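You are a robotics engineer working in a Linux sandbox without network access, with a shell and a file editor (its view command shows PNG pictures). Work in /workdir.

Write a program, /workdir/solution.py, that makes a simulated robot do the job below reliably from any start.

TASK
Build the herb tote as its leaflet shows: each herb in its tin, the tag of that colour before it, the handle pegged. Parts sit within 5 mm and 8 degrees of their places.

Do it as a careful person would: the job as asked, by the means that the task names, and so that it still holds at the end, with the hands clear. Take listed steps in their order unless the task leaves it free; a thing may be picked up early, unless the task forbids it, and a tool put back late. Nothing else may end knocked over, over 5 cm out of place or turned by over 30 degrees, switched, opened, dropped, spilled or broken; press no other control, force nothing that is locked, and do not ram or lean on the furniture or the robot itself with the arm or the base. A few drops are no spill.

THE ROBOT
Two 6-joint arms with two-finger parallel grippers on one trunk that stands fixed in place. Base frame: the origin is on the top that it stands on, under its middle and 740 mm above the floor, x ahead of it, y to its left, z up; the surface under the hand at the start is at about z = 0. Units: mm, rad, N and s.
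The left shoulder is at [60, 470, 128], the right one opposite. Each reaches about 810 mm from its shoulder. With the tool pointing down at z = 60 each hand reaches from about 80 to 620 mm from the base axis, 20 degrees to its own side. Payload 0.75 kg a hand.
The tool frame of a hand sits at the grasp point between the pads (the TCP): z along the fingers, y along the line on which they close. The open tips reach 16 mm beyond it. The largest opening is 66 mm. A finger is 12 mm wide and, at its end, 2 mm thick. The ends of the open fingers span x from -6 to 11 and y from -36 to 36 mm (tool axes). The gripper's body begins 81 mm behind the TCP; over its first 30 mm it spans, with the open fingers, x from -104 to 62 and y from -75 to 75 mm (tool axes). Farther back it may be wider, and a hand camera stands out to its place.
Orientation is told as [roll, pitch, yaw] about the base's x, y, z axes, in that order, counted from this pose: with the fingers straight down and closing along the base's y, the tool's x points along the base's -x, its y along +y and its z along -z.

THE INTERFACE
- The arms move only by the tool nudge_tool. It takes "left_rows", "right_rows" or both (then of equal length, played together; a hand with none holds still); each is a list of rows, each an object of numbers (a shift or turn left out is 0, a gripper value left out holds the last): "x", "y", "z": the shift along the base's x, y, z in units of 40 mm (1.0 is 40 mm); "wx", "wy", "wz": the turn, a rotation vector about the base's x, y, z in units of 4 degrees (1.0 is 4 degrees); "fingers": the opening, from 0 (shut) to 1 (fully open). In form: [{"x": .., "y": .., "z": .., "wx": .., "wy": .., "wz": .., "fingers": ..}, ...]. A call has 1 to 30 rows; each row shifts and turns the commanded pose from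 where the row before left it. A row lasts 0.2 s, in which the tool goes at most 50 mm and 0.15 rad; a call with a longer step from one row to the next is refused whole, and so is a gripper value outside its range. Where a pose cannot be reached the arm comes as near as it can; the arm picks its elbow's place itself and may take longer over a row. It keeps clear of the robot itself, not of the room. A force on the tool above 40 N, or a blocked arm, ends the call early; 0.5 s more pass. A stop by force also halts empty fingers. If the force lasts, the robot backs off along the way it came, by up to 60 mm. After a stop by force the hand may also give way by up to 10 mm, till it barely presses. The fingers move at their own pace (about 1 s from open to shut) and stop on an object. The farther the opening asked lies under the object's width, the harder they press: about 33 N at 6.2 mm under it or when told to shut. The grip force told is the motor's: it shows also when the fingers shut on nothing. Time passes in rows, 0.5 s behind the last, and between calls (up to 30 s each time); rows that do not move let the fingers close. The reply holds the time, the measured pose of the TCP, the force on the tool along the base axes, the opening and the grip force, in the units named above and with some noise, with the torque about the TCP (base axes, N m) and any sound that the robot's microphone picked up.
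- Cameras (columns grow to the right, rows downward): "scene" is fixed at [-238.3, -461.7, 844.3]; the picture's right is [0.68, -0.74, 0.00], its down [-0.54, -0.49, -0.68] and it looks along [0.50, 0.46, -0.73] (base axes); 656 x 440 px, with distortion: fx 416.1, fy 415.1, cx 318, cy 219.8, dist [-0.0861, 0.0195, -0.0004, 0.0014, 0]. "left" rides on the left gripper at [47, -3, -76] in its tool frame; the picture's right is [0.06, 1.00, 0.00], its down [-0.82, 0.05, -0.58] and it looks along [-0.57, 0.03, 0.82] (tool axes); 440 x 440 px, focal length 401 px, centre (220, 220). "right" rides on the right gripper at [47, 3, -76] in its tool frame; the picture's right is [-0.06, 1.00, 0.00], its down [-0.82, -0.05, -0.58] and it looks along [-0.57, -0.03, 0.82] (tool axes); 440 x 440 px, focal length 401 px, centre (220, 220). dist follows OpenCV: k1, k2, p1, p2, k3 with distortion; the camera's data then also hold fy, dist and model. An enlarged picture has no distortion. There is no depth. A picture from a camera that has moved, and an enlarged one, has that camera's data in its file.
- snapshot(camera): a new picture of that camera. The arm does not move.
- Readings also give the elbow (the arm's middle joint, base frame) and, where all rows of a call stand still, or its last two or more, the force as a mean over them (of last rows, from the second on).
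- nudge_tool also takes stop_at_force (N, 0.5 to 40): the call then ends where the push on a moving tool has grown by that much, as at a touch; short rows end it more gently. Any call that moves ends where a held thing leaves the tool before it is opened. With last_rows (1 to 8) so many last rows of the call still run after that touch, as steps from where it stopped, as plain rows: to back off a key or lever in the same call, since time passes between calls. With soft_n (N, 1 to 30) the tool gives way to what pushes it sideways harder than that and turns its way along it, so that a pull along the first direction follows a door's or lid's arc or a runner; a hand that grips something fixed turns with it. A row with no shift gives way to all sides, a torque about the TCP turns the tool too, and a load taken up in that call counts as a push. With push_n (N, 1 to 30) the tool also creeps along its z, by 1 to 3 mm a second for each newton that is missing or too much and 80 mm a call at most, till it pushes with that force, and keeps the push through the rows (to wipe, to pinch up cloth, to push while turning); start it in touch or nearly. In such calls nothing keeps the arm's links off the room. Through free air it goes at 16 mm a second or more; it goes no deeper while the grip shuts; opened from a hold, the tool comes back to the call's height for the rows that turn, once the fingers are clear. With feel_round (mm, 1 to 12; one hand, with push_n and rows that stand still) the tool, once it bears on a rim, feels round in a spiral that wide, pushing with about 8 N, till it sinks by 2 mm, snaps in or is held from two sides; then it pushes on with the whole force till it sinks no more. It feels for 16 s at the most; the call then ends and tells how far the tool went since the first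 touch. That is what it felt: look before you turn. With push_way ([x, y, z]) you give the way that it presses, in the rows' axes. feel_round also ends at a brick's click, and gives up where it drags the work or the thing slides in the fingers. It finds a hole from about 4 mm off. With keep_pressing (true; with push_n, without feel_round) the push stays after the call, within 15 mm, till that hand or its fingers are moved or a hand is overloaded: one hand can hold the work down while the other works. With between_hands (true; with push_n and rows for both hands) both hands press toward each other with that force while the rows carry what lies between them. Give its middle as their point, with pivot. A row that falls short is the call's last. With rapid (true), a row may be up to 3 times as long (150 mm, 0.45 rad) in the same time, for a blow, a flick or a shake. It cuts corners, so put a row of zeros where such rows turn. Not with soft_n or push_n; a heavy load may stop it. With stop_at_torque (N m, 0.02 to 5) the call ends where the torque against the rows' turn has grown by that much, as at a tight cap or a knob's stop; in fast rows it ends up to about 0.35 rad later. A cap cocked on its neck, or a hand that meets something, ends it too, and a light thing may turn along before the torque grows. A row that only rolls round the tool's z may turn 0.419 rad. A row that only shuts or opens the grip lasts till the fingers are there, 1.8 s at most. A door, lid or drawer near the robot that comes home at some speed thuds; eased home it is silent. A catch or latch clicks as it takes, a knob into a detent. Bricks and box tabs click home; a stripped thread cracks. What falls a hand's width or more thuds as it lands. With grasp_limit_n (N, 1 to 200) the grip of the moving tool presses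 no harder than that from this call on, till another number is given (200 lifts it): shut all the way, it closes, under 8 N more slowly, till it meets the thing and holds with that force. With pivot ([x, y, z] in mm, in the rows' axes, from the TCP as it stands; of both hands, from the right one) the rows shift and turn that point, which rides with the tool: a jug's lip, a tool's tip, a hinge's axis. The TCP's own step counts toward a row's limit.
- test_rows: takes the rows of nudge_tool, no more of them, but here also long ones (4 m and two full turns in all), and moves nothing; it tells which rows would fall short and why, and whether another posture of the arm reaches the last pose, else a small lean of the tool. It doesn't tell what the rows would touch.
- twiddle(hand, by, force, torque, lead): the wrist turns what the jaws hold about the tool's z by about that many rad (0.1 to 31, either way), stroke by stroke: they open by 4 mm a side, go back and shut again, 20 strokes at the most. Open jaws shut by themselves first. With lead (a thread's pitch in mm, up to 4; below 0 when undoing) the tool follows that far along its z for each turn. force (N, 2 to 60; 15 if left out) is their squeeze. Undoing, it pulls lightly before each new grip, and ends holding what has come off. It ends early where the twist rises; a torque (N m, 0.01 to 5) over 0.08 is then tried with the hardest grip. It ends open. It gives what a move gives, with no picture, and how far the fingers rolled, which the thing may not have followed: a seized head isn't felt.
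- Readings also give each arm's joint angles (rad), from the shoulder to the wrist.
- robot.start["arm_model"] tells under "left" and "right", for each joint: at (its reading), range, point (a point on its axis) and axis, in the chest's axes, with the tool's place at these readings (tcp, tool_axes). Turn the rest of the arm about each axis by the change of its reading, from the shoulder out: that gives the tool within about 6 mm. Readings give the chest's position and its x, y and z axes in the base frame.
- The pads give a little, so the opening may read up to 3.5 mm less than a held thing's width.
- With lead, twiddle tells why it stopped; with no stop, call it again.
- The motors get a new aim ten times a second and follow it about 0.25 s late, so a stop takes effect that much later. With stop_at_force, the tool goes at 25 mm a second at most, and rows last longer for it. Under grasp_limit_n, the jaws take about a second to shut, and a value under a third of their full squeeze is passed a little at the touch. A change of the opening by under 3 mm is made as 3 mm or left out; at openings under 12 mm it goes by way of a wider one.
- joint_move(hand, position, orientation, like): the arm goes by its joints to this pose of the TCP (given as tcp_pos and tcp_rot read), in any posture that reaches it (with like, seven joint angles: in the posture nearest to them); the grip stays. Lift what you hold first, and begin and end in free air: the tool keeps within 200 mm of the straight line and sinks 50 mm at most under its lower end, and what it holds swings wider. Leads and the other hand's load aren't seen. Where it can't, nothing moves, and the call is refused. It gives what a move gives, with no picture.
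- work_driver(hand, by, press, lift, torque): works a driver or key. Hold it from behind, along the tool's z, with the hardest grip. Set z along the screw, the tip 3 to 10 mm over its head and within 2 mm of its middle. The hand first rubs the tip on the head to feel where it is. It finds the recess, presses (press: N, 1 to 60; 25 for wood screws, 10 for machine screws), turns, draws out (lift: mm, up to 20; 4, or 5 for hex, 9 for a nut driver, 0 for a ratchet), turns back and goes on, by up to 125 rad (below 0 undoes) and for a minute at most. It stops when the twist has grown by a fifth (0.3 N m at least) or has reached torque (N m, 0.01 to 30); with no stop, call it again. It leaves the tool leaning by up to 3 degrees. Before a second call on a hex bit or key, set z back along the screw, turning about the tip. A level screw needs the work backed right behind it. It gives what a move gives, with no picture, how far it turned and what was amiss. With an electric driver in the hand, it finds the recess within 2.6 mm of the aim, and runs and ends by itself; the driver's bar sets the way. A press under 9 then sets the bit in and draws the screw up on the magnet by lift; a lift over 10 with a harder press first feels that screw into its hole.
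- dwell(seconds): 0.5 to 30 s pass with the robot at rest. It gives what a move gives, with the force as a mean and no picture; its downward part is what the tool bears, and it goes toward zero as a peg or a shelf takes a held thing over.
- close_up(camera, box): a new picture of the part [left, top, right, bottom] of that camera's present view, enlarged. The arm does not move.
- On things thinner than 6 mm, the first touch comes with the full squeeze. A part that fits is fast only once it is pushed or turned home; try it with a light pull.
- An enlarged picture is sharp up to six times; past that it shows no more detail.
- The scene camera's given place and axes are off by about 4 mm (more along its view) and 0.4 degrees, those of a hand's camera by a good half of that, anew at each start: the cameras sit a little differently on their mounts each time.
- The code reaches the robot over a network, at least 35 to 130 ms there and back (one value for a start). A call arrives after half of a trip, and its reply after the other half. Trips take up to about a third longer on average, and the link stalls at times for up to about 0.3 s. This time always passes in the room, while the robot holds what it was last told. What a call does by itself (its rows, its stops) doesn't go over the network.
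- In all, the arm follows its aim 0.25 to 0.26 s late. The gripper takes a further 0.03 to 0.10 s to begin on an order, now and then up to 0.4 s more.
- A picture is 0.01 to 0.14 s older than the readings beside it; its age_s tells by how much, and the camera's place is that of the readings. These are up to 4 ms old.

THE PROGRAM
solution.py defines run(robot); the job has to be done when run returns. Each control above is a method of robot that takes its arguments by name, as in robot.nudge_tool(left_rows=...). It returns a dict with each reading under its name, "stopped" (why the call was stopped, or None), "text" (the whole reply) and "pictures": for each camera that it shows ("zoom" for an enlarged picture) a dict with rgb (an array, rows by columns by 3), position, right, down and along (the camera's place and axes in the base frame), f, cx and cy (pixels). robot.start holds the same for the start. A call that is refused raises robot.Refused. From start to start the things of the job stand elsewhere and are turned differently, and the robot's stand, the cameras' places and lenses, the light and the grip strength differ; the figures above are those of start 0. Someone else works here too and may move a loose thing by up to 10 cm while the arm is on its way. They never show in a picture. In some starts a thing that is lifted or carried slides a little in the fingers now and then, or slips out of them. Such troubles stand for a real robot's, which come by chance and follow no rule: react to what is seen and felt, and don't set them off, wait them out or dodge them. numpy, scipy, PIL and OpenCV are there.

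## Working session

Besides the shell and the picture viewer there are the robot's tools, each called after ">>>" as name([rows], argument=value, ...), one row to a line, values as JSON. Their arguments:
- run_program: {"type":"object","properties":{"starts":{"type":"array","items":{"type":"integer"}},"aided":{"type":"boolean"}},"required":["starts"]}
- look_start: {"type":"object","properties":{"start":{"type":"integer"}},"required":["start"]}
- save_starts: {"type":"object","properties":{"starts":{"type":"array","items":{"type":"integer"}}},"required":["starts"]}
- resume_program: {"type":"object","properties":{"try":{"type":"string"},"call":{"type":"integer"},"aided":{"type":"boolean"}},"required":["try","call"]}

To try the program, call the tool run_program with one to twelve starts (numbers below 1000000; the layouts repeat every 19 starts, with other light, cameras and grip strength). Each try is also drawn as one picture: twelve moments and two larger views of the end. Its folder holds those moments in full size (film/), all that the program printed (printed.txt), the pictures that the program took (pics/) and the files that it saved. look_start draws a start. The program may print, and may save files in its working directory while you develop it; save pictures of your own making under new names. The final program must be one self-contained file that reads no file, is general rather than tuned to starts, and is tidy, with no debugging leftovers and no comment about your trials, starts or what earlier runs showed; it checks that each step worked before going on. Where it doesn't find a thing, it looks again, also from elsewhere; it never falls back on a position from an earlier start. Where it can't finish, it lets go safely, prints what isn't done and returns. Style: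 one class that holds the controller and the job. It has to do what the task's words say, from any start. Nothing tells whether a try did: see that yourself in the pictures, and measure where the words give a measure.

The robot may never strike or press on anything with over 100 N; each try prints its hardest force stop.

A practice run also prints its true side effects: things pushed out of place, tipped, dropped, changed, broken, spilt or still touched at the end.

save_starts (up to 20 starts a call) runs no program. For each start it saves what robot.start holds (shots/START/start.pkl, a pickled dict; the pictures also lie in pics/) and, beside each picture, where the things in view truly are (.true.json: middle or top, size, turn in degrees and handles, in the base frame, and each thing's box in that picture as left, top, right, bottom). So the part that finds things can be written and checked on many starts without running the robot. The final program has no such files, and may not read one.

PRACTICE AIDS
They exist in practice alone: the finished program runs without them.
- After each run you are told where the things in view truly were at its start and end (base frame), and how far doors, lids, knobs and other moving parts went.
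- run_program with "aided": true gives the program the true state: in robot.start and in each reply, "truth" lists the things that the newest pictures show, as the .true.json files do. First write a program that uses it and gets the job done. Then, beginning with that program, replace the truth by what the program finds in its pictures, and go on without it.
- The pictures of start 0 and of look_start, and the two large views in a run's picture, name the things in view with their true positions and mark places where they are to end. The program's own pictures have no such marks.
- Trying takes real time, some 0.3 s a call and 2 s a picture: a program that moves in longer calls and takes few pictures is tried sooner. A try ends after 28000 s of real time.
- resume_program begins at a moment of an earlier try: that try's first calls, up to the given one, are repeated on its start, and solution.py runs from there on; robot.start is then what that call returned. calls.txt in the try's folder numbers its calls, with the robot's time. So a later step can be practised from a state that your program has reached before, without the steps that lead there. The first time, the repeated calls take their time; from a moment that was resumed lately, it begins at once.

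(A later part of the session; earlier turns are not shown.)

```bash
cd /workdir; cat src/15_parts.py src/40_fit.py; grep -n "handle" runs/028_start32/log.txt | cut -c1-260 | sed -n 1,70p
```

```text
# -------------------------------------------------------------------- the parts

def depth_in(solids, points):
    """How deep points lie in a set of solids; negative outside."""
    return -np.min([(points @ solid.planes[:, :3].T + solid.planes[:, 3]).max(-1) for solid in solids], axis=0)


def creases(solids, spacing, least):
    """Points and directions along those edges that remain when solids are joined; at least so many to an edge."""
    rows, turn = [], (np.arange(24) + 0.5) * np.pi / 12
    for a, b in np.concatenate([solid.ridges for solid in solids]):
        along, count = unit(b - a), max(least, round(np.linalg.norm(b - a) / spacing))
        across = unit(np.cross(along, np.eye(3)[np.abs(along).argmin()]))
        points = a + np.outer((np.arange(count) + 0.5) / count, b - a)
        inside = (depth_in(solids, points[:, None] + 0.5 * about(along, turn) @ across) > 0).mean(1)
        rows += [np.r_[point, along] for point in points[(np.abs(inside - 0.5) > 0.1) & (inside < 0.95)]]
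    rows = np.array(rows)
    return rows[np.unique(rows[:, :3].round(), axis=0, return_index=True)[1]]


def circle(radius, z, x=0.0, count=24):
    points = ring(radius, 0, count)
    return np.hstack([points + (x, 0, z), np.cross(Z, points) / radius])


def shape(colours, rests, pieces, circles=(), outline=(), spacing=6.0, least=1, block=False):
    """A part's model: convex solids, sharp edges, and the (z, radius) outline of a round one.

    Each of its rests is a rotation vector, a height above the table, and the level at which it shows best.
    """
    solids, corners = [convex(piece) for piece in pieces], np.vstack(pieces)
    middle, size = (corners.min(0) + corners.max(0)) / 2, np.ptp(corners, axis=0)
    edged = [convex(corners)] if block else solids
    core = middle + size * np.random.default_rng(0).uniform(-0.5, 0.5, (1500, 3))
    return Record(colours=colours.split(), rests=rests, solids=solids, corners=corners, middle=middle, size=size,
                  dots=dots_on(edged, 9.0), core=core[depth_in(solids, core) > 0][:150],
                  outline=np.reshape(outline, (-1, 2)), bulk=gather([(None, np.eye(4), solid) for solid in solids]),
                  edges=np.vstack(([] if len(outline) else [creases(edged, spacing, least)]) + list(circles)))


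def both(piece, axis):
    return [piece, piece * (1 - 2 * axis)]


def slab(half, *corners):
    """A prism, 2 * half thick along x, from its (y, z) corners."""
    return np.array([(x, y, z) for x in (-half, half) for y, z in corners], float)


def web(x):
    """The holder's wood between two holes."""
    wedge = np.vstack([box((x - half, x + half), (y,), (0, 16)) for half, y in ((3.75, 9), (22, 28))])
    return [np.clip(piece, -131.5, 131.5) for piece in both(wedge, Y) + [box((x - 3.75, x + 3.75), (-9, 9), (0, 16))]]


def plug(colours, top, radius):
    """A herb: its root ball, and its leaves as an upright ellipsoid."""
    cuts = [(76 + (top - 76) * height, radius * width) for height, width in ((0, 0.8), (0.4, 1), (0.6, 1), (0.85, 0.75), (1, 0.3))]
    leaves = [drum(lower, low, high, upper) for (low, lower), (high, upper) in zip(cuts, cuts[1:])]
    return shape("soil " + colours, [(UPRIGHT, 0, 70)] + lying(Y, 22), [drum(19, 0, 76, 22)] + leaves,
                 [circle(19, 0)], np.linspace((5, 19.2), (70, 21.8), 14))


def lying(axis, level):
    return [(side * np.pi / 2 * axis, 0, level) for side in (1, -1)]


def kind_of(name):
    return name.rstrip(" 12")


UPRIGHT, TAG_THICKNESS = 0 * Z, 3.0
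SLOT_X, SLAT_Y, TIN_X, PEG_X = 151.5, 43.0, (-96.0, -32.0, 32.0, 96.0), 167.5
DECK, NOTCH_Z, HOLE_Z, HEAD_GAP = 14.0, 53.5, 193.25, 3.0
COLOURS, HERBS = ("blue", "pink", "yellow", "white"), ("basil", "sage", "chives", "parsley")
SHAPES = {
    "floor": shape("pine", [(UPRIGHT, 0, 30)],
                   [box((-158, 158), (-42, 42), (0, DECK))] + both(box((-170, 170), (42, 50), (0, 36)), Y)
                   + both(box((158, 170), (-42, 42), (0, 36)), X) + both(box((133, 145), (-42, 42), (DECK, 36)), X)),
    "holder": shape("brown", [(UPRIGHT, 0, 14)], both(box((-131.5, 131.5), (28, 41), (0, 16)), Y)
                    + [piece for x in range(-128, 129, 64) for piece in web(x)],
                    [circle(28.25, 16, x) for x in TIN_X], block=True),
    "board": shape("green", [(UPRIGHT, 5, 60)] + lying(Y, 10),
                   [box((-6, 6), (-41, 41), (0, 24)), box((-6, 6), (-56, 56), (24, NOTCH_Z)),
                             box((-6, 6), (-38.5, 38.5), (NOTCH_Z, 74)),
                             slab(6, (-34, 74), (34, 74), (21.2, 185), (-21.2, 185)),
                             slab(6, (-21, 201.5), (21, 201.5), (21, 212), (13, 220), (-13, 220), (-21, 212))]
                   + both(box((-6, 6), (47.5, 56), (NOTCH_Z, 74)), Y) + both(box((-6, 6), (10, 21), (185, 201.5)), Y)),
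    "slat": shape("pine", [(UPRIGHT, 5, 34)] + lying(X, 7),
                  [box((-172, 172), (-4, 4), (12, 34)), box((-145, 145), (-4, 4), (0, 12))]
                  + both(box((159, 172), (-4, 4), (0, 12)), X), least=4),
    "handle": shape("brown", [(UPRIGHT, 19, 31), (UPRIGHT, 0, 12), (np.pi / 2 * X, 0, 16)],
                    [box((-184, 184), (-9, 9), (-7, 7))],
                    [circle(4.4, z, x, 20) for x in (-PEG_X, PEG_X) for z in (-7, 7)], least=11),
    "peg": shape("red", [(UPRIGHT, 0, 30), (np.pi * X, 0, 14)] + lying(1.1 * Y, 7),
                 [drum(3.45, 0, 22), drum(7, 22, 37), drum(7, 37, 40, 5)],
                 [circle(1.8, 0, count=6), circle(6.9, 22, count=16), circle(5, 40, count=16)],
                 [(z, 3.45) for z in range(5, 21, 2)] + [(z, 7) for z in range(23, 37, 2)]),
    "stand": shape("brown pine", [(UPRIGHT, 0, 24)], [box((-100, 100), (-52, 52), (0, 26))]),
    "rail": shape("brown", [(UPRIGHT, 0, 6)], [box((-125, 125), (-20, 20), (0, 7)), box((-125, 125), (-4, 4), (7, 33))]),
    "rack": shape("brown", [(UPRIGHT, 0, 6)], [box((-100, 100), (-56, 56), (0, 5))] + both(box((85, 100), (-56, 56), (5, 19)), X)),
    "basil": plug("basil", 126, 23.5), "sage": plug("sage", 132, 23),
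    "chives": plug("chives blossom", 148, 21.5), "parsley": plug("parsley", 124, 24.5)}
for colour in COLOURS:
    shades = "yellow lemon" if colour == "yellow" else colour
    SHAPES[colour + " tin"] = shape(shades, [(UPRIGHT, 0, 14), (np.pi / 2 * Y, 0, 30)], [drum(26.5, 0, 80)], [circle(26, 0), circle(26.3, 77.3), circle(25.3, 80)],
                                    [(z, 26) for z in range(6, 76, 5)])
    SHAPES[colour + " tag"] = shape(shades, [(-2.3 * X, 0, 18)],
                                    [box((-22, 22), (-TAG_THICKNESS, 0), (-19, 19)), box((-12, 12), (0, 13), (1.8, 4.8)),
                                     box((-12, 12), (10.5, 13), (-11, 1.8))], spacing=3.0)

    # ---------------------------------------------------------------- measuring parts by their edges

    def blockers(self, view, without=()):
        """All that may stand between a camera and what it looks at."""
        arms = [entry for hand in HANDS
                for entry in self.arm_solids(hand, self.motors(hand, view.told[hand]) + self.offset[hand],
                                             view.width[hand])]
        world = gather(arms + self.fixed_solids() + self.part_solids(without) + [("room", np.eye(4), self.leaflet)])
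        world.planes[(world.planes @ np.r_[view.pose[:3, 3], 1]).max(1) < 12, :, 3] = 1e6
        return world

    def tones(self, view):
        """The picture as logarithms of brightness and of two colour ratios."""
        if not hasattr(view, "tones"):
            view.tones = cv2.transform(np.log(view.rgb * self.gain[view.camera] + np.float32(12)),
                                       np.array([[0.25, 0.5, 0.25], [1, -1, 0], [0, -1, 1]]))
        return view.tones

    @staticmethod
    def edges_of(model, frame, eye):
        """Points on a part's edges and outline as seen from an eye, and the edges' directions."""
        local = apply(inverse(frame), eye)
        edges, (z, radius) = [model.edges], model.outline.T
        for side in (1, -1):
            angle = np.arctan2(local[1], local[0]) + side * np.arccos(np.minimum(radius / np.hypot(*local[:2]), 1))
            edges.append(np.c_[radius * np.cos(angle), radius * np.sin(angle), z, np.outer(np.ones(len(z)), Z)])
        edges = np.vstack(edges)
        return apply(frame, edges[:, :3]), edges[:, 3:] @ frame[:3, :3].T

    def edges_seen(self, model, frame, view, world):
        """The points on a part's edges that a view shows, with the directions along and across the edges."""
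        eye = view.pose[:3, 3]
        points, along = self.edges_of(model, frame, eye)
        pixels, sight = self.project(view, points), points - eye
        across = np.cross(unit(sight), along)
        seen = np.flatnonzero(((pixels > 3) & (pixels < view.size - 4)).all(1)
                              & (np.linalg.norm(across, axis=1) > 0.15) & (sight @ view.pose[:3, 2] > 40))
        if len(seen):
            seen = seen[~hidden(model.bulk, apply(inverse(frame), eye), apply(inverse(frame), points[seen]),
                                1.2 if len(model.outline) else 0.3)]
            seen = seen[~hidden(world, eye, points[seen], 0.3)]
        return points[seen], along[seen], unit(across[seen])

    def edge_marks(self, model, frame, view, world, reach):
        """For points on a part's edges: where across them, within reach, the picture changes, and how much."""
        points, along, across = self.edges_seen(model, frame, view, world)
        if len(points) < 4:
            return None
        sight = points - view.pose[:3, 3]
        grain = np.median(np.linalg.norm(sight, axis=1)) / view.focal
        step = max(reach / 24, 0.5 * grain)
        half = max(round(reach / step), 4) + 3
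        offsets = np.arange(-half, half + 1) * step
        picture = cv2.GaussianBlur(self.tones(view), (0, 0), max(0.6, 0.8 * step / grain))
        spots = self.project(view, points[:, None, None] + offsets[:, None, None] * across[:, None, None]
                             + np.array([[-1.2], [0], [1.2]]) * along[:, None, None]).astype(np.float32)
        profile = cv2.remap(picture, spots.reshape(len(points), -1, 2), None, cv2.INTER_LINEAR,
                            borderMode=cv2.BORDER_REPLICATE).reshape(len(points), -1, 3, 3).mean(2)
        change = np.linalg.norm((profile[:, 4:] - profile[:, :-4]) * (1, 1.3, 1.3), axis=-1)
        before, here, after = change[:, :-2], change[:, 1:-1], change[:, 2:]
        strength = np.where((here > before) & (here >= after), here ** 2 / (here ** 2 + 0.06 ** 2), 0)
        strength *= np.sqrt(here / (here + 0.15))
        places = offsets[3:-3] + step * (after - before) / np.maximum(2 * (2 * here - before - after), 1e-6)
        best = np.argsort(-strength, axis=1)[:, :6]
        return Record(points=points, across=across, grain=np.full(len(points), grain),
                      places=np.take_along_axis(places, best, 1), strength=np.take_along_axis(strength, best, 1),
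                      turns=np.cross(sight, across) @ view.pose[:3, :2])

    @staticmethod
    def mark_fit(marks, shifts, blur):
        """How well each of an edge point's marks agrees with that point shifted across its edge."""
        width = np.hypot(blur, 0.8 * marks.grain)[:, None]
        return marks.strength * np.exp(-0.5 * ((marks.places - shifts[..., None]) / width) ** 2)

    def best_shift(self, marks, slopes, reach, caution):
        """Tries many poses, given in units of their doubt, for the one that meets the most edges."""
        chosen = self.random.permutation(len(slopes))[:500]
        marks, slopes = chosen_rows(marks, chosen), slopes[chosen]
        grid = np.linspace(-1.5 * reach, 1.5 * reach, 121)
        tries = self.random.normal(size=(2000, slopes.shape[1])) * np.linspace(0, 1.3, 2000)[:, None]
        scale = np.sqrt((slopes ** 2).mean(0)) + 1e-6
        for blur in np.geomspace(max(reach / 7, 0.7), 0.7, 4):
            table = self.mark_fit(marks, grid[:, None], blur).max(-1)
            table[[0, -1]] = table.mean(0)
            cells = np.clip((tries @ slopes.T - grid[0]) / (grid[1] - grid[0]) + 0.5, 0, 120).astype(np.int16)
            score = table[cells, np.arange(len(slopes))].mean(1) - caution * (tries ** 2).sum(1)
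            leaders = tries[np.argsort(-score)[:30]]
            shake = self.random.normal(size=(900, len(scale))) * np.minimum(0.45 * blur / scale, 0.5)
            tries = np.vstack([leaders, np.tile(leaders, (30, 1)) + shake])
        return leaders[0]

    def fit(self, bodies, views, worlds=None):
        """Fits the poses of parts to the edges in pictures, and notes how well these bear each one out.

        A body has a model, a pose, a name, and its doubt: a pivot and a 6 x 6 matrix of likely steps about it.
        """
        worlds = worlds or [[self.blockers(view, [body.name]) for view in views] for body in bodies]
        count, views = 6 * len(bodies), [Record(**{**vars(view), "tones": self.tones(view)}) for view in views]
        starts, eyes = [body.pose for body in bodies], [view.pose for view in views]
        values, mixed = np.zeros(count + 2 * len(views)), len({view.camera for view in views}) > 1
        wobble = [np.hypot(AIM_DOUBT, mixed * 1.2 / np.linalg.norm(eye[:3, 3] - bodies[0].pivot)) for eye in eyes]
        for stage in range(3):
            found, searches = [], []
            for b, body in enumerate(bodies):
                turns = skew(apply(body.pose, body.model.corners) - body.pivot) @ body.doubt[3:]
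                sweep = np.linalg.norm(body.doubt[:3]) + 0.7 * np.linalg.norm(turns, axis=(1, 2)).mean()
                reach = np.clip(1.5 * sweep, 4, 25) if stage == 0 else 4.0 - stage
                for v, view in enumerate(views):
                    marks = self.edge_marks(body.model, body.pose, view, worlds[b][v], reach)
                    if marks:
                        marks.slopes = np.zeros((len(marks.points), len(values)))
                        marks.slopes[:, 6 * b:6 * b + 6] = np.c_[
                            marks.across, np.cross(marks.points - body.pivot, marks.across)] @ body.doubt
                        marks.slopes[:, count + 2 * v:count + 2 * v + 2] = -wobble[v] * marks.turns
                        marks.view, marks.body = np.full((2, len(marks.points)), [[v], [b]])
                        found.append(marks)
                body.support, body.seen = 0.0, 0
                searches.append((slice(6 * b, 6 * b + 6), reach, 0.003))
            if not found:
                return None
            marks, origin = joined(found), values * (stage > 0)
            aims = [(slice(k, k + 2), 4.0, 0.015) for k in range(count, len(values), 2) if mixed and len(views) < 15]
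            for columns, reach, caution in aims * (len(bodies) > 1) + searches + aims if stage == 0 else ():
                own, values[columns] = chosen_rows(marks, marks.slopes[:, columns].any(1)), 0
                if len(own.points):
                    own.places = own.places - (own.slopes @ values)[:, None]
                    values[columns] = self.best_shift(own, own.slopes[:, columns], reach, caution + 1.5 / len(own.points))
            for blur in ((1.2, 0.9), (0.9, 0.7, 0.5, 0.5), (0.5, 0.4, 0.4))[stage]:
                agreement = self.mark_fit(marks, marks.slopes @ (values - origin), blur)
                wanted = np.take_along_axis(marks.places, agreement.argmax(1)[:, None], 1)[:, 0]
                weighted = marks.slopes.T * agreement.max(1) / (0.7 ** 2 + (2 * marks.grain) ** 2)
                certainty = weighted @ marks.slopes + np.eye(len(values))
                values = np.linalg.solve(certainty, weighted @ (wanted + marks.slopes @ origin))
            for b, body in enumerate(bodies):
                body.pose = moved(pose(body.pivot), body.doubt @ values[6 * b:6 * b + 6]) @ pose(-body.pivot) @ starts[b]
            for v, view in enumerate(views):
                view.pose = eyes[v] @ pose(rotation=spin(np.r_[wobble[v] * values[count + 2 * v:][:2], 0]))
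        agreement = self.mark_fit(marks, marks.slopes @ (values - origin), 0.5).max(1)
        for b, body in enumerate(bodies):
            if (marks.body == b).any():
                body.support, body.seen = agreement[marks.body == b].mean(), (marks.body == b).sum()
        return Record(marks=marks, views=views, agreement=agreement, covariance=np.linalg.inv(certainty))
7: 130   22  find handle True [482.2  19.9  26.4] up [-0. -0.  1.]
716:1438  118  > locate handle
717:1442  118   fit#156 srl [handle s0.66 n603 d[-0.8 -2.4  0.1  0.  -0.2  0.1]]
718:1442  118  misfit handle = 342.22 0.02
719:1442  119  plan handle give 0 (0.9, ['left w18 k0.0 at[0. 0. 0.] z[ 0.5  0.  -0.9]'])
720:1442  119  > pick handle left 
723:1452  119   fit#157 l [handle s0.75 n110 d[-0.7  0.2  0.3  0.  -0.   0.1]]
725:1455  119   fit#158 l [handle s0.73 n112 d[ 0.5 -0.4  0.2 -0.   0.  -0.2]]
730:1463  119  > put handle left
731:1466  120    fit#159 sl [handle s0.62 n212 d[-0.1  1.1  0.1 -0.5 -0.1  0.1]] [board 1 s0.00 n0 d[0. 0. 0. 0. 0. 0.]] [board 2 s0.64 n140 d[-1.5 -0.4 -0.4  0.1 -0.3  0.1]] [floor s0.57 n189 d[-0.7 -1.9 -0.6  0.   0.  -0.1]]
732:1466  120    fit#160 sl [handle s0.61 n212 d[-0.   0.3 -0.  -0.  -0.   0. ]] [board 1 s0.00 n0 d[0. 0. 0. 0. 0. 0.]] [board 2 s0.65 n138 d[ 0.   0.1 -0.  -0.1  0.   0. ]] [floor s0.58 n188 d[-0.5 -0.5 -0.2  0.   0.   0. ]]
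733:1466  120   line_up handle = 1.95
734:1466  120   > thread handle left  0.40
736:1472  121     fit#161 slr [handle s0.65 n271 d[ 0.2 -0.1  1.5  0.5 -0.4 -0.1]] [board 1 s0.00 n0 d[0. 0. 0. 0. 0. 0.]] [board 2 s0.62 n288 d[-0.9 -0.2  0.2 -0.  -0.   0.2]] [floor s0.62 n209 d[-0.8  0.5 -1.  -0.  -0.   0. ]]
737:1472  121    line_up handle = 1.49
745:1494  122     fit#162 slr [handle s0.62 n204 d[-0.6 -0.4 -1.7  0.4 -0.1 -0.5]] [board 1 s0.00 n0 d[0. 0. 0. 0. 0. 0.]] [board 2 s0.63 n289 d[-0.3 -6.1 -0.7  3.2 -0.1  0.2]] [floor s0.58 n286 d[-0.1 -2.5 -0.   0.   0.  -0. ]]
746:1494  122     fit#163 slr [handle s0.56 n228 d[ 0.3  1.1  0.2  0.  -0.1 -0.1]] [board 1 s0.00 n0 d[0. 0. 0. 0. 0. 0.]] [board 2 s0.63 n290 d[-0.1 -0.2 -0.1  0.1 -0.   0. ]] [floor s0.57 n295 d[-0.2 -0.2 -0.1  0.   0.   0. ]]
747:1494  122    line_up handle = 4.84
750:1501  123     fit#164 slr [handle s0.56 n230 d[-0.   0.7 -1.3  0.2  0.  -0.4]] [board 1 s0.00 n0 d[0. 0. 0. 0. 0. 0.]] [board 2 s0.45 n291 d[ 0.8 -1.1  0.   0.1  0.   0. ]] [floor s0.57 n216 d[ 0.6  0.6 -0.3  0.1  0.   0.4]]
751:1501  124    line_up handle = 2.12
754:1508  124     fit#165 slr [handle s0.54 n214 d[-0.7 -1.3  0.2  0.1 -0.1 -0. ]] [board 1 s0.00 n0 d[0. 0. 0. 0. 0. 0.]] [board 2 s0.21 n287 d[ 0.6 -2.3 -0.2  0.9 -0.1  0. ]] [floor s0.33 n222 d[ 0.4 -0.3  0.2 -0.   0.   0.3]]
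755:1508  125     fit#166 slr [handle s0.55 n216 d[ 0.2  0.5 -0.   0.   0.  -0. ]] [board 1 s0.00 n0 d[0. 0. 0. 0. 0. 0.]] [board 2 s0.23 n294 d[-0.  -1.1  0.2  0.6 -0.   0. ]] [floor s0.33 n263 d[-0.1  0.4  0.  -0.  -0.   0.1]]
756:1510  125  TROUBLE handle its place was lost from sight
760:1519  127  plan handle give 0 (5.0, ['left w18 k0 at[0. 1. 2.] z[ 0.5 -0.  -0.9]'])
761:1519  127  > put handle left
762:1524  127    fit#169 sl [handle s0.64 n212 d[ 0.5  0.4  1.1  0.  -0.  -0.1]] [board 1 s0.00 n0 d[0. 0. 0. 0. 0. 0.]] [board 2 s0.34 n157 d[-0.5  3.   0.4 -1.3 -0.1 -0. ]] [floor s0.46 n199 d[-1.  -2.3 -0.4  0.  -0.1 -0.2]]
763:1524  128  TROUBLE handle its place was lost from sight
764:1524  131  plan handle give 0 (17.9, ['left w18 k0 at[1. 1. 1.] z[ 0.5 -0.  -0.9]', 'right w18 k0 at[70.  0.  0.] z[-0.5  0.  -0.9]'])
765:1524  131  > set_down handle 
766:1524  131   > hand_over handle right  [269.6 128.7 430. ]
767:1532  131    fit#170 slrr [handle s0.67 n913 d[-0.5 -0.5 -0.7  0.5 -0.2  0.3]]
770:1538  132    fit#171 r [handle s0.82 n85 d[-0.8 -1.   1.7 -0.3 -0.2  0.1]]
772:1540  132    fit#172 r [handle s0.91 n40 d[ 0.3  0.3  0.8  0.2 -0.4  0.3]]
779:1561  133   fit#173 srl [handle s0.61 n384 d[-0.6 -0.2 -2.7  0.5 -1.4 -0.1]]
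785:1576  134  > locate handle
786:1584  134   fit#175 srrr [handle s0.69 n811 d[ 1.   0.5 -4.9  0.1 -0.6 -0.3]]
787:1584  135  misfit handle = 328.98 1.41
788:1584  135  plan handle give 0 (12.2, ['right w18 k0.0 at[-70.   0.   0.] z[ 0.  0. -1.]'])
789:1584  135  > pick handle right 
792:1590  136   fit#176 r [handle s0.79 n86 d[-0.   0.2 -0.  -0.  -0.  -0.1]]
794:1593  136   fit#177 r [handle s0.80 n63 d[-0.   0.  -0.1 -0.   0.   0. ]]
799:1601  136  > put handle right
800:1610  136    fit#178 sll [handle s0.70 n197 d[-0.7  1.4  1.3  0.1 -0.5 -0.3]] [board 1 s0.00 n0 d[0. 0. 0. 0. 0. 0.]] [board 2 s0.17 n164 d[ 0.6 -2.  -0.2  0.8  0.1 -0.2]] [floor s0.46 n146 d[ 0.9  1.4  0.2  0.  -0.  -0.3]]
801:1610  137    fit#179 sll [handle s0.70 n197 d[-0.1  0.   0.3 -0.  -0.1  0. ]] [board 1 s0.00 n0 d[0. 0. 0. 0. 0. 0.]] [board 2 s0.35 n160 d[-0.  -0.2 -0.   0.  -0.  -0. ]] [floor s0.46 n146 d[ 0.1  0.2  0.  -0.  -0.  -0. ]]
802:1610  137  TROUBLE handle its place was lost from sight
806:1619  139  plan handle give 0 (0.2, ['right w18 k0 at[70.  1. -2.] z[-0. -0. -1.]'])
807:1619  139  > put handle right
808:1629  139    fit#182 sll [handle s0.72 n201 d[ 0.   0.3 -1.4 -0.7 -0.  -0.2]] [board 1 s0.00 n0 d[0. 0. 0. 0. 0. 0.]] [board 2 s0.60 n144 d[ 0.1  4.3 -1.2 -2.3 -0.   0.2]] [floor s0.60 n156 d[-0.1  0.5  0.   0.  -0.1 -0.2]]
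809:1629  140   line_up handle = 1.93
810:1629  140   > thread handle right  0.40
812:1640  140     fit#183 slll [handle s0.73 n301 d[ 1.  -1.8 -1.3 -0.3  0.2 -0.6]] [board 1 s0.00 n0 d[0. 0. 0. 0. 0. 0.]] [board 2 s0.59 n263 d[-0.6 -0.8 -1.4  0.4 -0.1  0.4]] [floor s0.61 n223 d[ 0.1  0.1 -0.   0.  -0.1 -0.1]]
813:1640  141    line_up handle = 2.83
820:1655  141     fit#184 sll [handle s0.73 n165 d[-0.2  0.3 -0.1 -0.1  0.2 -0. ]] [board 1 s0.00 n0 d[0. 0. 0. 0. 0. 0.]] [board 2 s0.64 n190 d[ 0.1  3.1 -0.4 -1.4  0.   0.2]] [floor s0.65 n182 d[-0.9 -1.  -0.4 -0.  -0.1  0.1]]
821:1655  142    line_up handle = 1.11
824:1658  142     fit#185 sl [handle s0.61 n77 d[ 0.5 -3.3 -0.4 -0.5 -0.3  0. ]] [board 1 s0.00 n0 d[0. 0. 0. 0. 0. 0.]] [board 2 s0.63 n134 d[ 0.6 -2.8 -0.1  1.7  0.  -0.1]] [floor s0.63 n146 d[ 0.6 -0.4  0.1  0.  -0.1  0. ]]
825:1658  142    line_up handle = 3.37
828:1665  143     fit#186 sll [handle s0.67 n123 d[-0.8  3.   0.3 -0.5 -0.2  0.1]] [board 1 s0.00 n0 d[0. 0. 0. 0. 0. 0.]] [board 2 s0.59 n219 d[-0.2 -0.4 -0.3  0.3 -0.1 -0.2]] [floor s0.64 n187 d[-0.7 -0.6 -0.   0.  -0.1  0.1]]
829:1665  143    line_up handle = 2.53
832:1672  144     fit#187 sll [handle s0.77 n164 d[-0.5  0.2 -1.6 -0.9  0.3  0.4]] [board 1 s0.00 n0 d[0. 0. 0. 0. 0. 0.]] [board 2 s0.61 n204 d[ 0.1  0.4  0.   0.1 -0.1 -0.1]] [floor s0.62 n124 d[0.3 1.6 0.  0.  0.1 0.2]]
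833:1672  144    line_up handle = 2.53
836:1680  144     fit#188 slll [handle s0.72 n243 d[-0.2  0.6 -0.8 -0.7 -0.   0.1]] [board 1 s0.00 n0 d[0. 0. 0. 0. 0. 0.]] [board 2 s0.62 n225 d[-0.2 -0.  -0.1  0.2  0.1 -0.2]] [floor s0.56 n113 d[-0.6  0.8 -0.2  0.  -0.  -0. ]]
837:1680  145     fit#189 slll [handle s0.72 n243 d[-0.   0.1 -0.  -0.  -0.   0. ]] [board 1 s0.00 n0 d[0. 0. 0. 0. 0. 0.]] [board 2 s0.62 n224 d[ 0.1  0.1  0.  -0.   0.  -0.1]] [floor s0.55 n104 d[-0.4  0.4 -0.1  0.   0.  -0.1]]
838:1680  145    line_up handle = 1.15
840:1680  145   > thread handle right  0.40
842:1694  147     fit#190 slrlll [handle s0.57 n975 d[-0.4 -1.5 -2.2 -1.2 -0.7  0.1]] [board 1 s0.70 n532 d[ 0.3 -0.4  0.1  0.4 -0.2  0.1]] [board 2 s0.59 n448 d[ 0.6  3.8  0.  -2.1 -0.   0.2]] [floor s0.60 n1504 d[ 0.2 -0.1 -0.4 -0.  -0.1 -0.3]]
843:1694  148    line_up handle = 2.94
852:1727  149     fit#191 slrl [handle s0.59 n357 d[ 1.  -0.3 -0.9 -1.   0.5 -0.7]] [board 1 s0.28 n312 d[-0.1 -0.2  0.   0.   0.   0.1]] [board 2 s0.75 n25 d[ 0.4  0.  -0.3  0.   0.1 -0. ]] [floor s0.55 n55 d[-0.8  3.2 -0.4 -0.  -0.   0.3]]
853:1727  150     fit#192 slrl [handle s0.60 n360 d[ 0.1 -0.6 -0.3 -0.   0.1 -0. ]] [board 1 s0.57 n336 d[ 0.1  0.2  0.4 -0.  -0.  -0. ]] [board 2 s0.73 n24 d[ 0.1  0.2 -0.2 -0.1  0.  -0. ]] [floor s0.57 n69 d[ 0.3 -1.2  0.6  0.   0.  -0.1]]
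854:1727  150    line_up handle = 2.03
856:1727  150   > thread handle right  0.60
```

```bash
cd /workdir; sed -n 735,756p runs/028_start32/log.txt | cut -c1-200; grep CHECKPOINT runs/028_start32/log.txt | tail -5; cat src/45_find.py
```

```text
1467  120    settle left = 0.43
1472  121     fit#161 slr [handle s0.65 n271 d[ 0.2 -0.1  1.5  0.5 -0.4 -0.1]] [board 1 s0.00 n0 d[0. 0. 0. 0. 0. 0.]] [board 2 s0.62 n288 d[-0.9 -0.2  0.2 -0.  -0.   0.2]] [floor s0.62 n209 d[-0.8  0
1472  121    line_up handle = 1.49
1476  121    settle left = 0.91
1480  121    settle left = 0.38
1482  121    settle left = 0.41
1486  121    settle left = 1.38
1490  121    settle left = 1.26
1491  121    settle left = 0.71
1491  121    advance short 0.7 err [ 2.2  0.6  0.1  0.1 -0.8 -0.7] F [-2.7  9.8 -3.5] w 17.0
1494  122     fit#162 slr [handle s0.62 n204 d[-0.6 -0.4 -1.7  0.4 -0.1 -0.5]] [board 1 s0.00 n0 d[0. 0. 0. 0. 0. 0.]] [board 2 s0.63 n289 d[-0.3 -6.1 -0.7  3.2 -0.1  0.2]] [floor s0.58 n286 d[-0.1 -2
1494  122     fit#163 slr [handle s0.56 n228 d[ 0.3  1.1  0.2  0.  -0.1 -0.1]] [board 1 s0.00 n0 d[0. 0. 0. 0. 0. 0.]] [board 2 s0.63 n290 d[-0.1 -0.2 -0.1  0.1 -0.   0. ]] [floor s0.57 n295 d[-0.2 -0
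1494  122    line_up handle = 4.84
1498  122    settle left = 2.31
1498  122    advance short -1.9 err [ 1.5 -2.   0.2 -0.5  0.1 -0.2] F [-1.7  6.  -1.2] w 17.0
1501  123     fit#164 slr [handle s0.56 n230 d[-0.   0.7 -1.3  0.2  0.  -0.4]] [board 1 s0.00 n0 d[0. 0. 0. 0. 0. 0.]] [board 2 s0.45 n291 d[ 0.8 -1.1  0.   0.1  0.   0. ]] [floor s0.57 n216 d[ 0.6  0
1501  124    line_up handle = 2.12
1505  124    settle left = 1.61
1505  124    advance short 0.3 err [ 3.6  0.2  0.2 -0.3 -0.7 -0.8] F [-1.4  6.7 -1.7] w 17.0
1508  124     fit#165 slr [handle s0.54 n214 d[-0.7 -1.3  0.2  0.1 -0.1 -0. ]] [board 1 s0.00 n0 d[0. 0. 0. 0. 0. 0.]] [board 2 s0.21 n287 d[ 0.6 -2.3 -0.2  0.9 -0.1  0. ]] [floor s0.33 n222 d[ 0.4 -0
1508  125     fit#166 slr [handle s0.55 n216 d[ 0.2  0.5 -0.   0.   0.  -0. ]] [board 1 s0.00 n0 d[0. 0. 0. 0. 0. 0.]] [board 2 s0.23 n294 d[-0.  -1.1  0.2  0.6 -0.   0. ]] [floor s0.33 n263 d[-0.1  0
1510  125  TROUBLE handle its place was lost from sight
1331  112  CHECKPOINT yellow tag 1331
1438  118  CHECKPOINT white tag 1438
1831  166  CHECKPOINT handle 1831
1895  173  CHECKPOINT peg 2 1895
1959  181  CHECKPOINT peg 1 1959

    # ---------------------------------------------------------------- finding parts by their colour

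    @staticmethod
    def pixel_grid(view, step):
        rows, columns = (np.arange(0, size, step) for size in view.rgb.shape[:2])
        return np.stack(np.meshgrid(columns, rows), -1)

    def spots_seen(self, view, step, z):
        """Where the rays of every step-th pixel meet a level plane."""
        grid = self.pixel_grid(view, step)
        rays = self.rays(view, grid.reshape(-1, 2))
        reach = (view.pose[2, 3] - z) / np.maximum(-rays[:, 2:], 0.05)
        return (view.pose[:3, 3] + rays * np.maximum(reach, 1)).reshape(grid.shape[:2] + (3,))

    def learn_light(self, leaflet, table):
        """Takes each camera's white from the leaflet's paper, and the light's fall-off from the table."""
        corner, up, across = self.leaflet.corners[:3]
        shares = box(np.linspace(0.1, 0.9, 25), np.linspace(0.1, 0.9, 20), (0,))
        sheet, papers = corner + shares[:, :2] @ np.array([across - corner, up - corner]), {}
        for view in leaflet:
            pixels = self.project(view, sheet).astype(int)
            pixels = pixels[((pixels > 0) & (pixels < view.size)).all(1)]
            seen = view.rgb[pixels[:, 1], pixels[:, 0]].astype(float)
            papers.setdefault(view.camera, []).extend(seen[seen.sum(1) >= np.median(seen.sum(1))])
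        self.gain = {camera: np.float32(PAPER / np.median(seen, 0)) for camera, seen in papers.items()}
        spots = np.vstack([self.spots_seen(view, 12, 0).reshape(-1, 3) for view in table])
        tones = np.vstack([self.tones(view)[::12, ::12].reshape(-1, 3) for view in table])
        bare = ((np.abs(tones[:, 1:] - PALETTE["table"][1:3]) < 0.04).all(1)
                & ((spots[:, :2] > TABLE_LOW) & (spots[:, :2] < TABLE_HIGH)).all(1))
        cells, shade = ((spots[bare, :2] - TABLE_LOW) // LIGHT_CELL).astype(int).T, tones[bare, 0]
        self.light = np.full(cells.max(1) + 1, np.median(shade))
        for blur, leeway in ((12, 0.6), (7, 0.3), (3.5, 0.2), (2.5, 0.2)):
            miss, sums = shade - self.light[tuple(cells)], np.zeros(self.light.shape + (2,))
            np.add.at(sums, tuple(cells), np.c_[miss, np.ones(len(miss))] * np.exp(-0.5 * (miss[:, None] / leeway) ** 2))
            sums = cv2.GaussianBlur(sums, (0, 0), blur)
            self.light += sums[..., 0] / (sums[..., 1] + 0.5)

    def labels(self, view):
        """For each pixel, the number of the palette's colour that it shows most likely."""
        if not hasattr(view, "labels"):
            tones = cv2.GaussianBlur(self.tones(view), (0, 0), 0.9)
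            cells = np.float32((self.spots_seen(view, 8, 10)[..., :2] - TABLE_LOW) / LIGHT_CELL - 0.5)
            light = cv2.remap(self.light.T, cells, None, cv2.INTER_LINEAR, borderMode=cv2.BORDER_REPLICATE)
            tones[..., 0] -= cv2.resize(light, tones.shape[1::-1])
            view.labels, least = np.full(tones.shape[:2], len(PALETTE), np.uint8), np.full(tones.shape[:2], 15, np.float32)
            for number, entry in enumerate(PALETTE.values()):
                a, b = unit(np.array(entry[1:3]))
                axes = np.array([[1, 0, 0], [0, a, b], [0, -b, a]]) / np.array(entry[3:])[:, None]
                away = cv2.transform(tones, np.c_[axes, -axes @ entry[:3]])
                cost = cv2.transform(away * away, np.array([[1, 1, 1, 2 * np.log(np.prod(entry[3:]) / 2e-4)]]))
                view.labels[cost < least], least = number, np.minimum(cost, least)
        return view.labels

    def shows(self, view, colours):
        return np.isin(np.arange(256), [[*PALETTE, None].index(colour) for colour in colours]).astype(np.uint8)[self.labels(view)]

    @staticmethod
    def from_above(view, picture, corner, cell, size):
        """A view's picture cast on a level grid."""
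        plane = np.c_[cell * X, cell * Y, corner - view.pose[:3, 3]]
        lens = np.c_[view.focal * X, view.focal * Y, np.r_[view.centre, 1]] @ view.pose[:3, :3].T @ plane
        return cv2.warpPerspective(picture, lens, size, flags=cv2.INTER_LINEAR | cv2.WARP_INVERSE_MAP)

    def votes(self, views, worlds, colours, z, low, high):
        """For a grid on a level plane: the share of the pictures in which each spot shows one of these colours."""
        size = tuple(((high - low) / CELL).astype(int) + 1)
        shown, seen = np.zeros((2,) + size[::-1], np.float32)
        backdrop = gather([("room", np.eye(4), solid) for solid in (self.leaflet, self.wall)])
        for view, world in zip(views, worlds):
            spots = self.spots_seen(view, 8, z)
            clear = ((spots[..., :2] > low - 20) & (spots[..., :2] < high + 20)).all(-1) & (spots[..., 2] < z + 1)
            if clear.any():
                clear[clear] = ~(hidden(world, view.pose[:3, 3], spots[clear], -1.5)
                                 | hidden(backdrop, view.pose[:3, 3], self.spots_seen(view, 8, 0)[clear], -4))
                weight = cv2.resize(clear.astype(np.float32), view.rgb.shape[1::-1])
                for total, picture in ((shown, weight * self.shows(view, colours)), (seen, weight)):
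                    total += self.from_above(view, picture, np.r_[low, z], CELL, size)
        return shown / (seen + 0.5)

    def sightings(self, model, rest, views, worlds, area):
        """The poses, in one rest and with the middle in an area, at which a part's outline best covers its colour."""
        turn, lift, level = spin(rest[0]), rest[1], rest[2]
        corners = (model.corners - model.middle) @ turn.T
        radius = np.linalg.norm(corners[:, :2], axis=1).max()
        low, high = np.maximum(area[0] - radius - 16, TABLE_LOW - 40), np.minimum(area[1] + radius + 16, TABLE_HIGH + 40)
        votes = self.votes(views, worlds, model.colours, level, low, high)
        votes = cv2.morphologyEx(votes, cv2.MORPH_CLOSE, np.ones((int(np.ptp(corners, axis=0)[:2].min() / 24) * 2 + 1,) * 2))
        half, round_one = int((radius + 16) / CELL), len(model.outline) and abs(turn[2, 2]) > 0.9
        best, yaws = np.full(votes.shape, -1.0), np.zeros(votes.shape)
        for yaw in np.linspace(0, np.pi, 1 if round_one else int(radius / 2.5), endpoint=False):
            outline = cv2.convexHull(np.int32(16 * ((corners @ about(Z, yaw).T)[:, :2] / CELL + half)))
            inside = cv2.fillConvexPoly(np.zeros((2 * half + 1,) * 2, np.uint8), outline, 1, shift=4)
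            away = CELL * cv2.distanceTransform(1 - inside, cv2.DIST_L2, 3)
            around = (away > 4) & (away < 14)
            score = cv2.filter2D(votes, -1, inside / inside.sum() - 0.8 * around / around.sum(), borderType=0)
            yaws[score > best], best = yaw, np.maximum(score, best)
        spots, found = low + CELL * np.stack(np.indices(votes.shape)[::-1], -1), []
        best[((spots < area[0]) | (spots > area[1])).any(-1)] = -1
        while len(found) < (4 if radius > 80 else 12) and best.max() > max(0.08, 0.25 * found[0][0] if found else 0):
            cell = np.array(np.unravel_index(best.argmax(), best.shape)[::-1])
            facing = about(Z, yaws[cell[1], cell[0]]) @ turn
            frame = pose(np.r_[low + CELL * cell, lift - corners[:, 2].min()], facing) @ pose(-model.middle)
            cover, claimed = best.max(), cv2.convexHull(np.int32((apply(frame, model.corners)[:, :2] - low) / CELL))
            if self.overlap(model, frame, worlds[0]) < 0.45:
                found.append((cover, frame))
                cv2.polylines(cv2.fillConvexPoly(best, claimed, -1.0), [claimed], True, -1.0, 5)
            cv2.circle(best, cell.tolist(), 3, -1.0, -1)
        return found

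    @staticmethod
    def overlap(model, frame, world):
        """The share of a part that would lie inside other things."""
        return (gaps(world, apply(frame, model.core)[:, None], 0) < -0.5).mean()

    def body(self, name, frame, shift, turn):
        """A part to be fitted, with the likely errors of its pose along and about the base's axes."""
        model = SHAPES[kind_of(name)]
        return Record(name=name, model=model, pose=frame, pivot=apply(frame, model.middle),
                      doubt=np.diag(np.r_[np.broadcast_to(shift, 3), np.broadcast_to(turn, 3)]))

    def outline_reach(self, model, middle, views, worlds):
        """How far a small part's colour reaches from its middle in each picture, in sixteen directions."""
        ways, rows = ring(1, 0, 16)[:, :2], []
        for view, world in zip(views, worlds):
            scale, centre = view.focal / max(apply(inverse(view.pose), middle)[2], 1), self.project(view, middle)
            if not ((centre > 0) & (centre < view.size)).all() or hidden(world, view.pose[:3, 3], middle[None]):
                continue
            blobs = cv2.connectedComponents(cv2.morphologyEx(self.shows(view, model.colours), cv2.MORPH_OPEN,
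                                                             np.ones((3, 3))))[1]
            spots = np.argwhere(blobs)[:, ::-1]
            away, blobs = np.linalg.norm(spots - centre, axis=1) / scale, blobs[spots[:, 1], spots[:, 0]]
            spots = spots[np.isin(blobs, blobs[away < 15]) & (away < 42)]
            if len(spots) > 150 * scale ** 2:
                rows.append((view, centre, scale, ((spots - centre) @ ways.T).max(0) / scale))
        return ways, rows

    def tumbled(self, model, middle, views, worlds):
        """The poses that best give a small part, which may lie any way, the outlines seen."""
        ways, rows = self.outline_reach(model, middle, views, worlds)
        if len(rows) < 2:
            return []
        corners = model.corners[ConvexHull(model.corners).vertices] - model.middle
        slopes = np.vstack([ways @ view.pose[:3, :2].T for view, *_ in rows])
        turns, shift = Rotation.random(2500, random_state=1).as_matrix(), np.zeros((2500, 3))
        for shake in (0.1, 0.05, 0):
            points = (middle + shift)[:, None] + corners @ turns.transpose(0, 2, 1)
            miss = np.hstack([reach - ((self.project(view, points) - centre) @ ways.T).max(1) / scale
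                              for view, centre, scale, reach in rows])
            for _ in range(3):
                weight = 1 / (1 + (np.minimum(miss, 0) / 3) ** 2)
                step = np.linalg.solve(np.einsum("nk,ka,kb->nab", weight, slopes, slopes, optimize=True) + 0.1 * np.eye(3),
                                       ((weight * miss) @ slopes)[..., None])[..., 0]
                shift, miss = shift + step, miss - step @ slopes.T
            order = np.argsort((np.log1p(miss ** 2) * np.where(miss > 0, 2, 1)).mean(1))[:300]
            alike = np.einsum("aij,bij->ab", turns[order], turns[order]) > 2.8
            order = order[~np.tril(alike, -1).any(1)][:12]
            leaders = pose(middle + shift[order], turns[order]) @ pose(-model.middle)
            turns = spin(shake * self.random.normal(size=(40 * len(order), 3))) @ np.repeat(turns[order], 40, 0)
            shift = np.repeat(shift[order], 40, 0)
        return leaders[:6]

    def lettering(self, frame, views, worlds):
        """How much darker a tag's face is where its name should be than just below that."""
        band, shades = box(np.linspace(-11, 11, 23), (-TAG_THICKNESS,), (2, 3, 4, 5)), [0]
        for view, world in zip(views, worlds):
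            eye, spots = view.pose[:3, 3], apply(frame, np.vstack([band, band * [1, 1, -1]]))
            pixels = self.project(view, spots).round().astype(int)
            if (unit(spots[0] - eye) @ frame[:3, 1] > 0.3 and ((pixels > 0) & (pixels < view.size)).all()
                    and not hidden(world, eye, spots).any()):
                upper, lower = self.tones(view)[pixels[:, 1], pixels[:, 0], 0].reshape(2, -1).mean(1)
                shades.append(lower - upper)
        return np.mean(shades)

    def capping(self, name, frame, views, worlds):
        """How far pictures bear out which end of a tin is the closed one, which alone shows the tin's colour."""
        signs = [0.0]
        for (view, world), (z, side) in itertools.product(zip(views, worlds), ((0, -1), (80, 1))):
            eye, spots = view.pose[:3, 3], apply(frame, ring(15, z))
            pixels = self.project(view, spots).round().astype(int)
            if (side * unit(eye - spots[0]) @ frame[:3, 2] > 0.3 and ((pixels > 0) & (pixels < view.size)).all()
                    and not hidden(world, eye, spots).any()):
                signs.append(side * (0.5 - self.shows(view, SHAPES[name].colours)[pixels[:, 1], pixels[:, 0]].mean()))
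        return np.mean(signs)

    def rated(self, body, views, worlds):
        """Gives a fitted body its merit: by its colour's cover, by its edges, and by how little it lies inside others."""
        marks = (self.lettering(body.pose, views, worlds) if body.name in TAGS
                 else 0.5 * self.capping(body.name, body.pose, views, worlds) if body.name in TINS else 0)
        body.merit = body.cover * (body.support - 0.3 + 0.5 * marks) * body.seen / (body.seen + 30)
        body.merit -= (max(0, self.overlap(body.model, body.pose, worlds[0]) - 0.12)
                       + 0.02 * max(0, -5 - apply(body.pose, body.model.corners)[:, 2].min()))
        return body

    def search(self, name, views, area=(TABLE_LOW, TABLE_HIGH)):
        """The best fit of a part that rests somewhere in an area, or None."""
        def fitted(frame, cover):
            breadth = np.ptp(apply(frame, model.corners)[:, :2], axis=0).max()
            body = self.body(name, frame, *((1.5, 0.08) if name in TAGS else ((4, 4, 2.5), (0.006, 0.006, 8 / breadth))))
            for axis in frame[:3, :3].T[(model.size > 100) & (np.abs(frame[2, :3]) < 0.5)][:1]:
                body.doubt[:3, :3] += 9 * np.outer(axis, axis)
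            self.fit([body], views, [worlds])
            body.cover = cover
            return self.rated(body, views, worlds)

        model, bodies = SHAPES[kind_of(name)], []
        worlds = [self.blockers(view, [name] + self.built * (name == "floor")) for view in views]
        for rest in model.rests:
            for cover, seen_at in self.sightings(model, rest, views, worlds, area):
                if name in TAGS:
                    bodies += [fitted(frame, cover)
                               for frame in self.tumbled(model, apply(seen_at, model.middle), views, worlds)]
                else:
                    bodies.append(fitted(seen_at, cover))
                    if 0.3 < bodies[-1].support < 0.55:
                        bodies.append(fitted(bodies[-1].pose, cover))
                if any(body.merit > 0.15 and body.support > 0.6 for body in bodies):
                    break
            if any(body.merit > 0.11 and body.support > 0.6 for body in bodies):
                break
        return max((body for body in bodies if body.merit > 0.02), key=lambda body: body.merit, default=None)

    def strangers(self, views):
        """Boxes round the things that are no part of the kit. What has little table round it lies beyond the edge."""
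        worlds, known = [self.blockers(view) for view in views], self.obstacles("left", other_arm=False)
        known.planes[known.high[:, 2] <= 0, :, 3] = 1e6
        votes = self.votes(views, worlds, [*PALETTE, None][2:], 12, TABLE_LOW, TABLE_HIGH)
        bare, solid = self.votes(views, worlds, ["table"], 12, TABLE_LOW, TABLE_HIGH), votes > 0.6
        spots = TABLE_LOW + CELL * np.argwhere(solid)[:, ::-1]
        solid[solid] = gaps(known, np.c_[spots, np.full(len(spots), 12)][:, None], 0, 30) > 25
        count, blobs = cv2.connectedComponents(cv2.morphologyEx(np.uint8(solid), cv2.MORPH_OPEN, np.ones((8, 8))))
        boxes = []
        for number in range(1, count):
            away = CELL * cv2.distanceTransform(np.uint8(blobs != number), cv2.DIST_L2, 3)
            if number not in blobs[-1] and bare[(away > 20) & (away < 60)].mean() > 0.35:
                middle, size, angle = cv2.minAreaRect(np.float32(np.argwhere(blobs == number)[:, ::-1]))
                corners = TABLE_LOW + CELL * cv2.boxPoints((middle, np.add(size, 4), angle))
                boxes.append(convex(np.vstack([np.c_[corners, np.full(4, z)] for z in (0, CLUTTER_HEIGHT)])))
        return boxes
```

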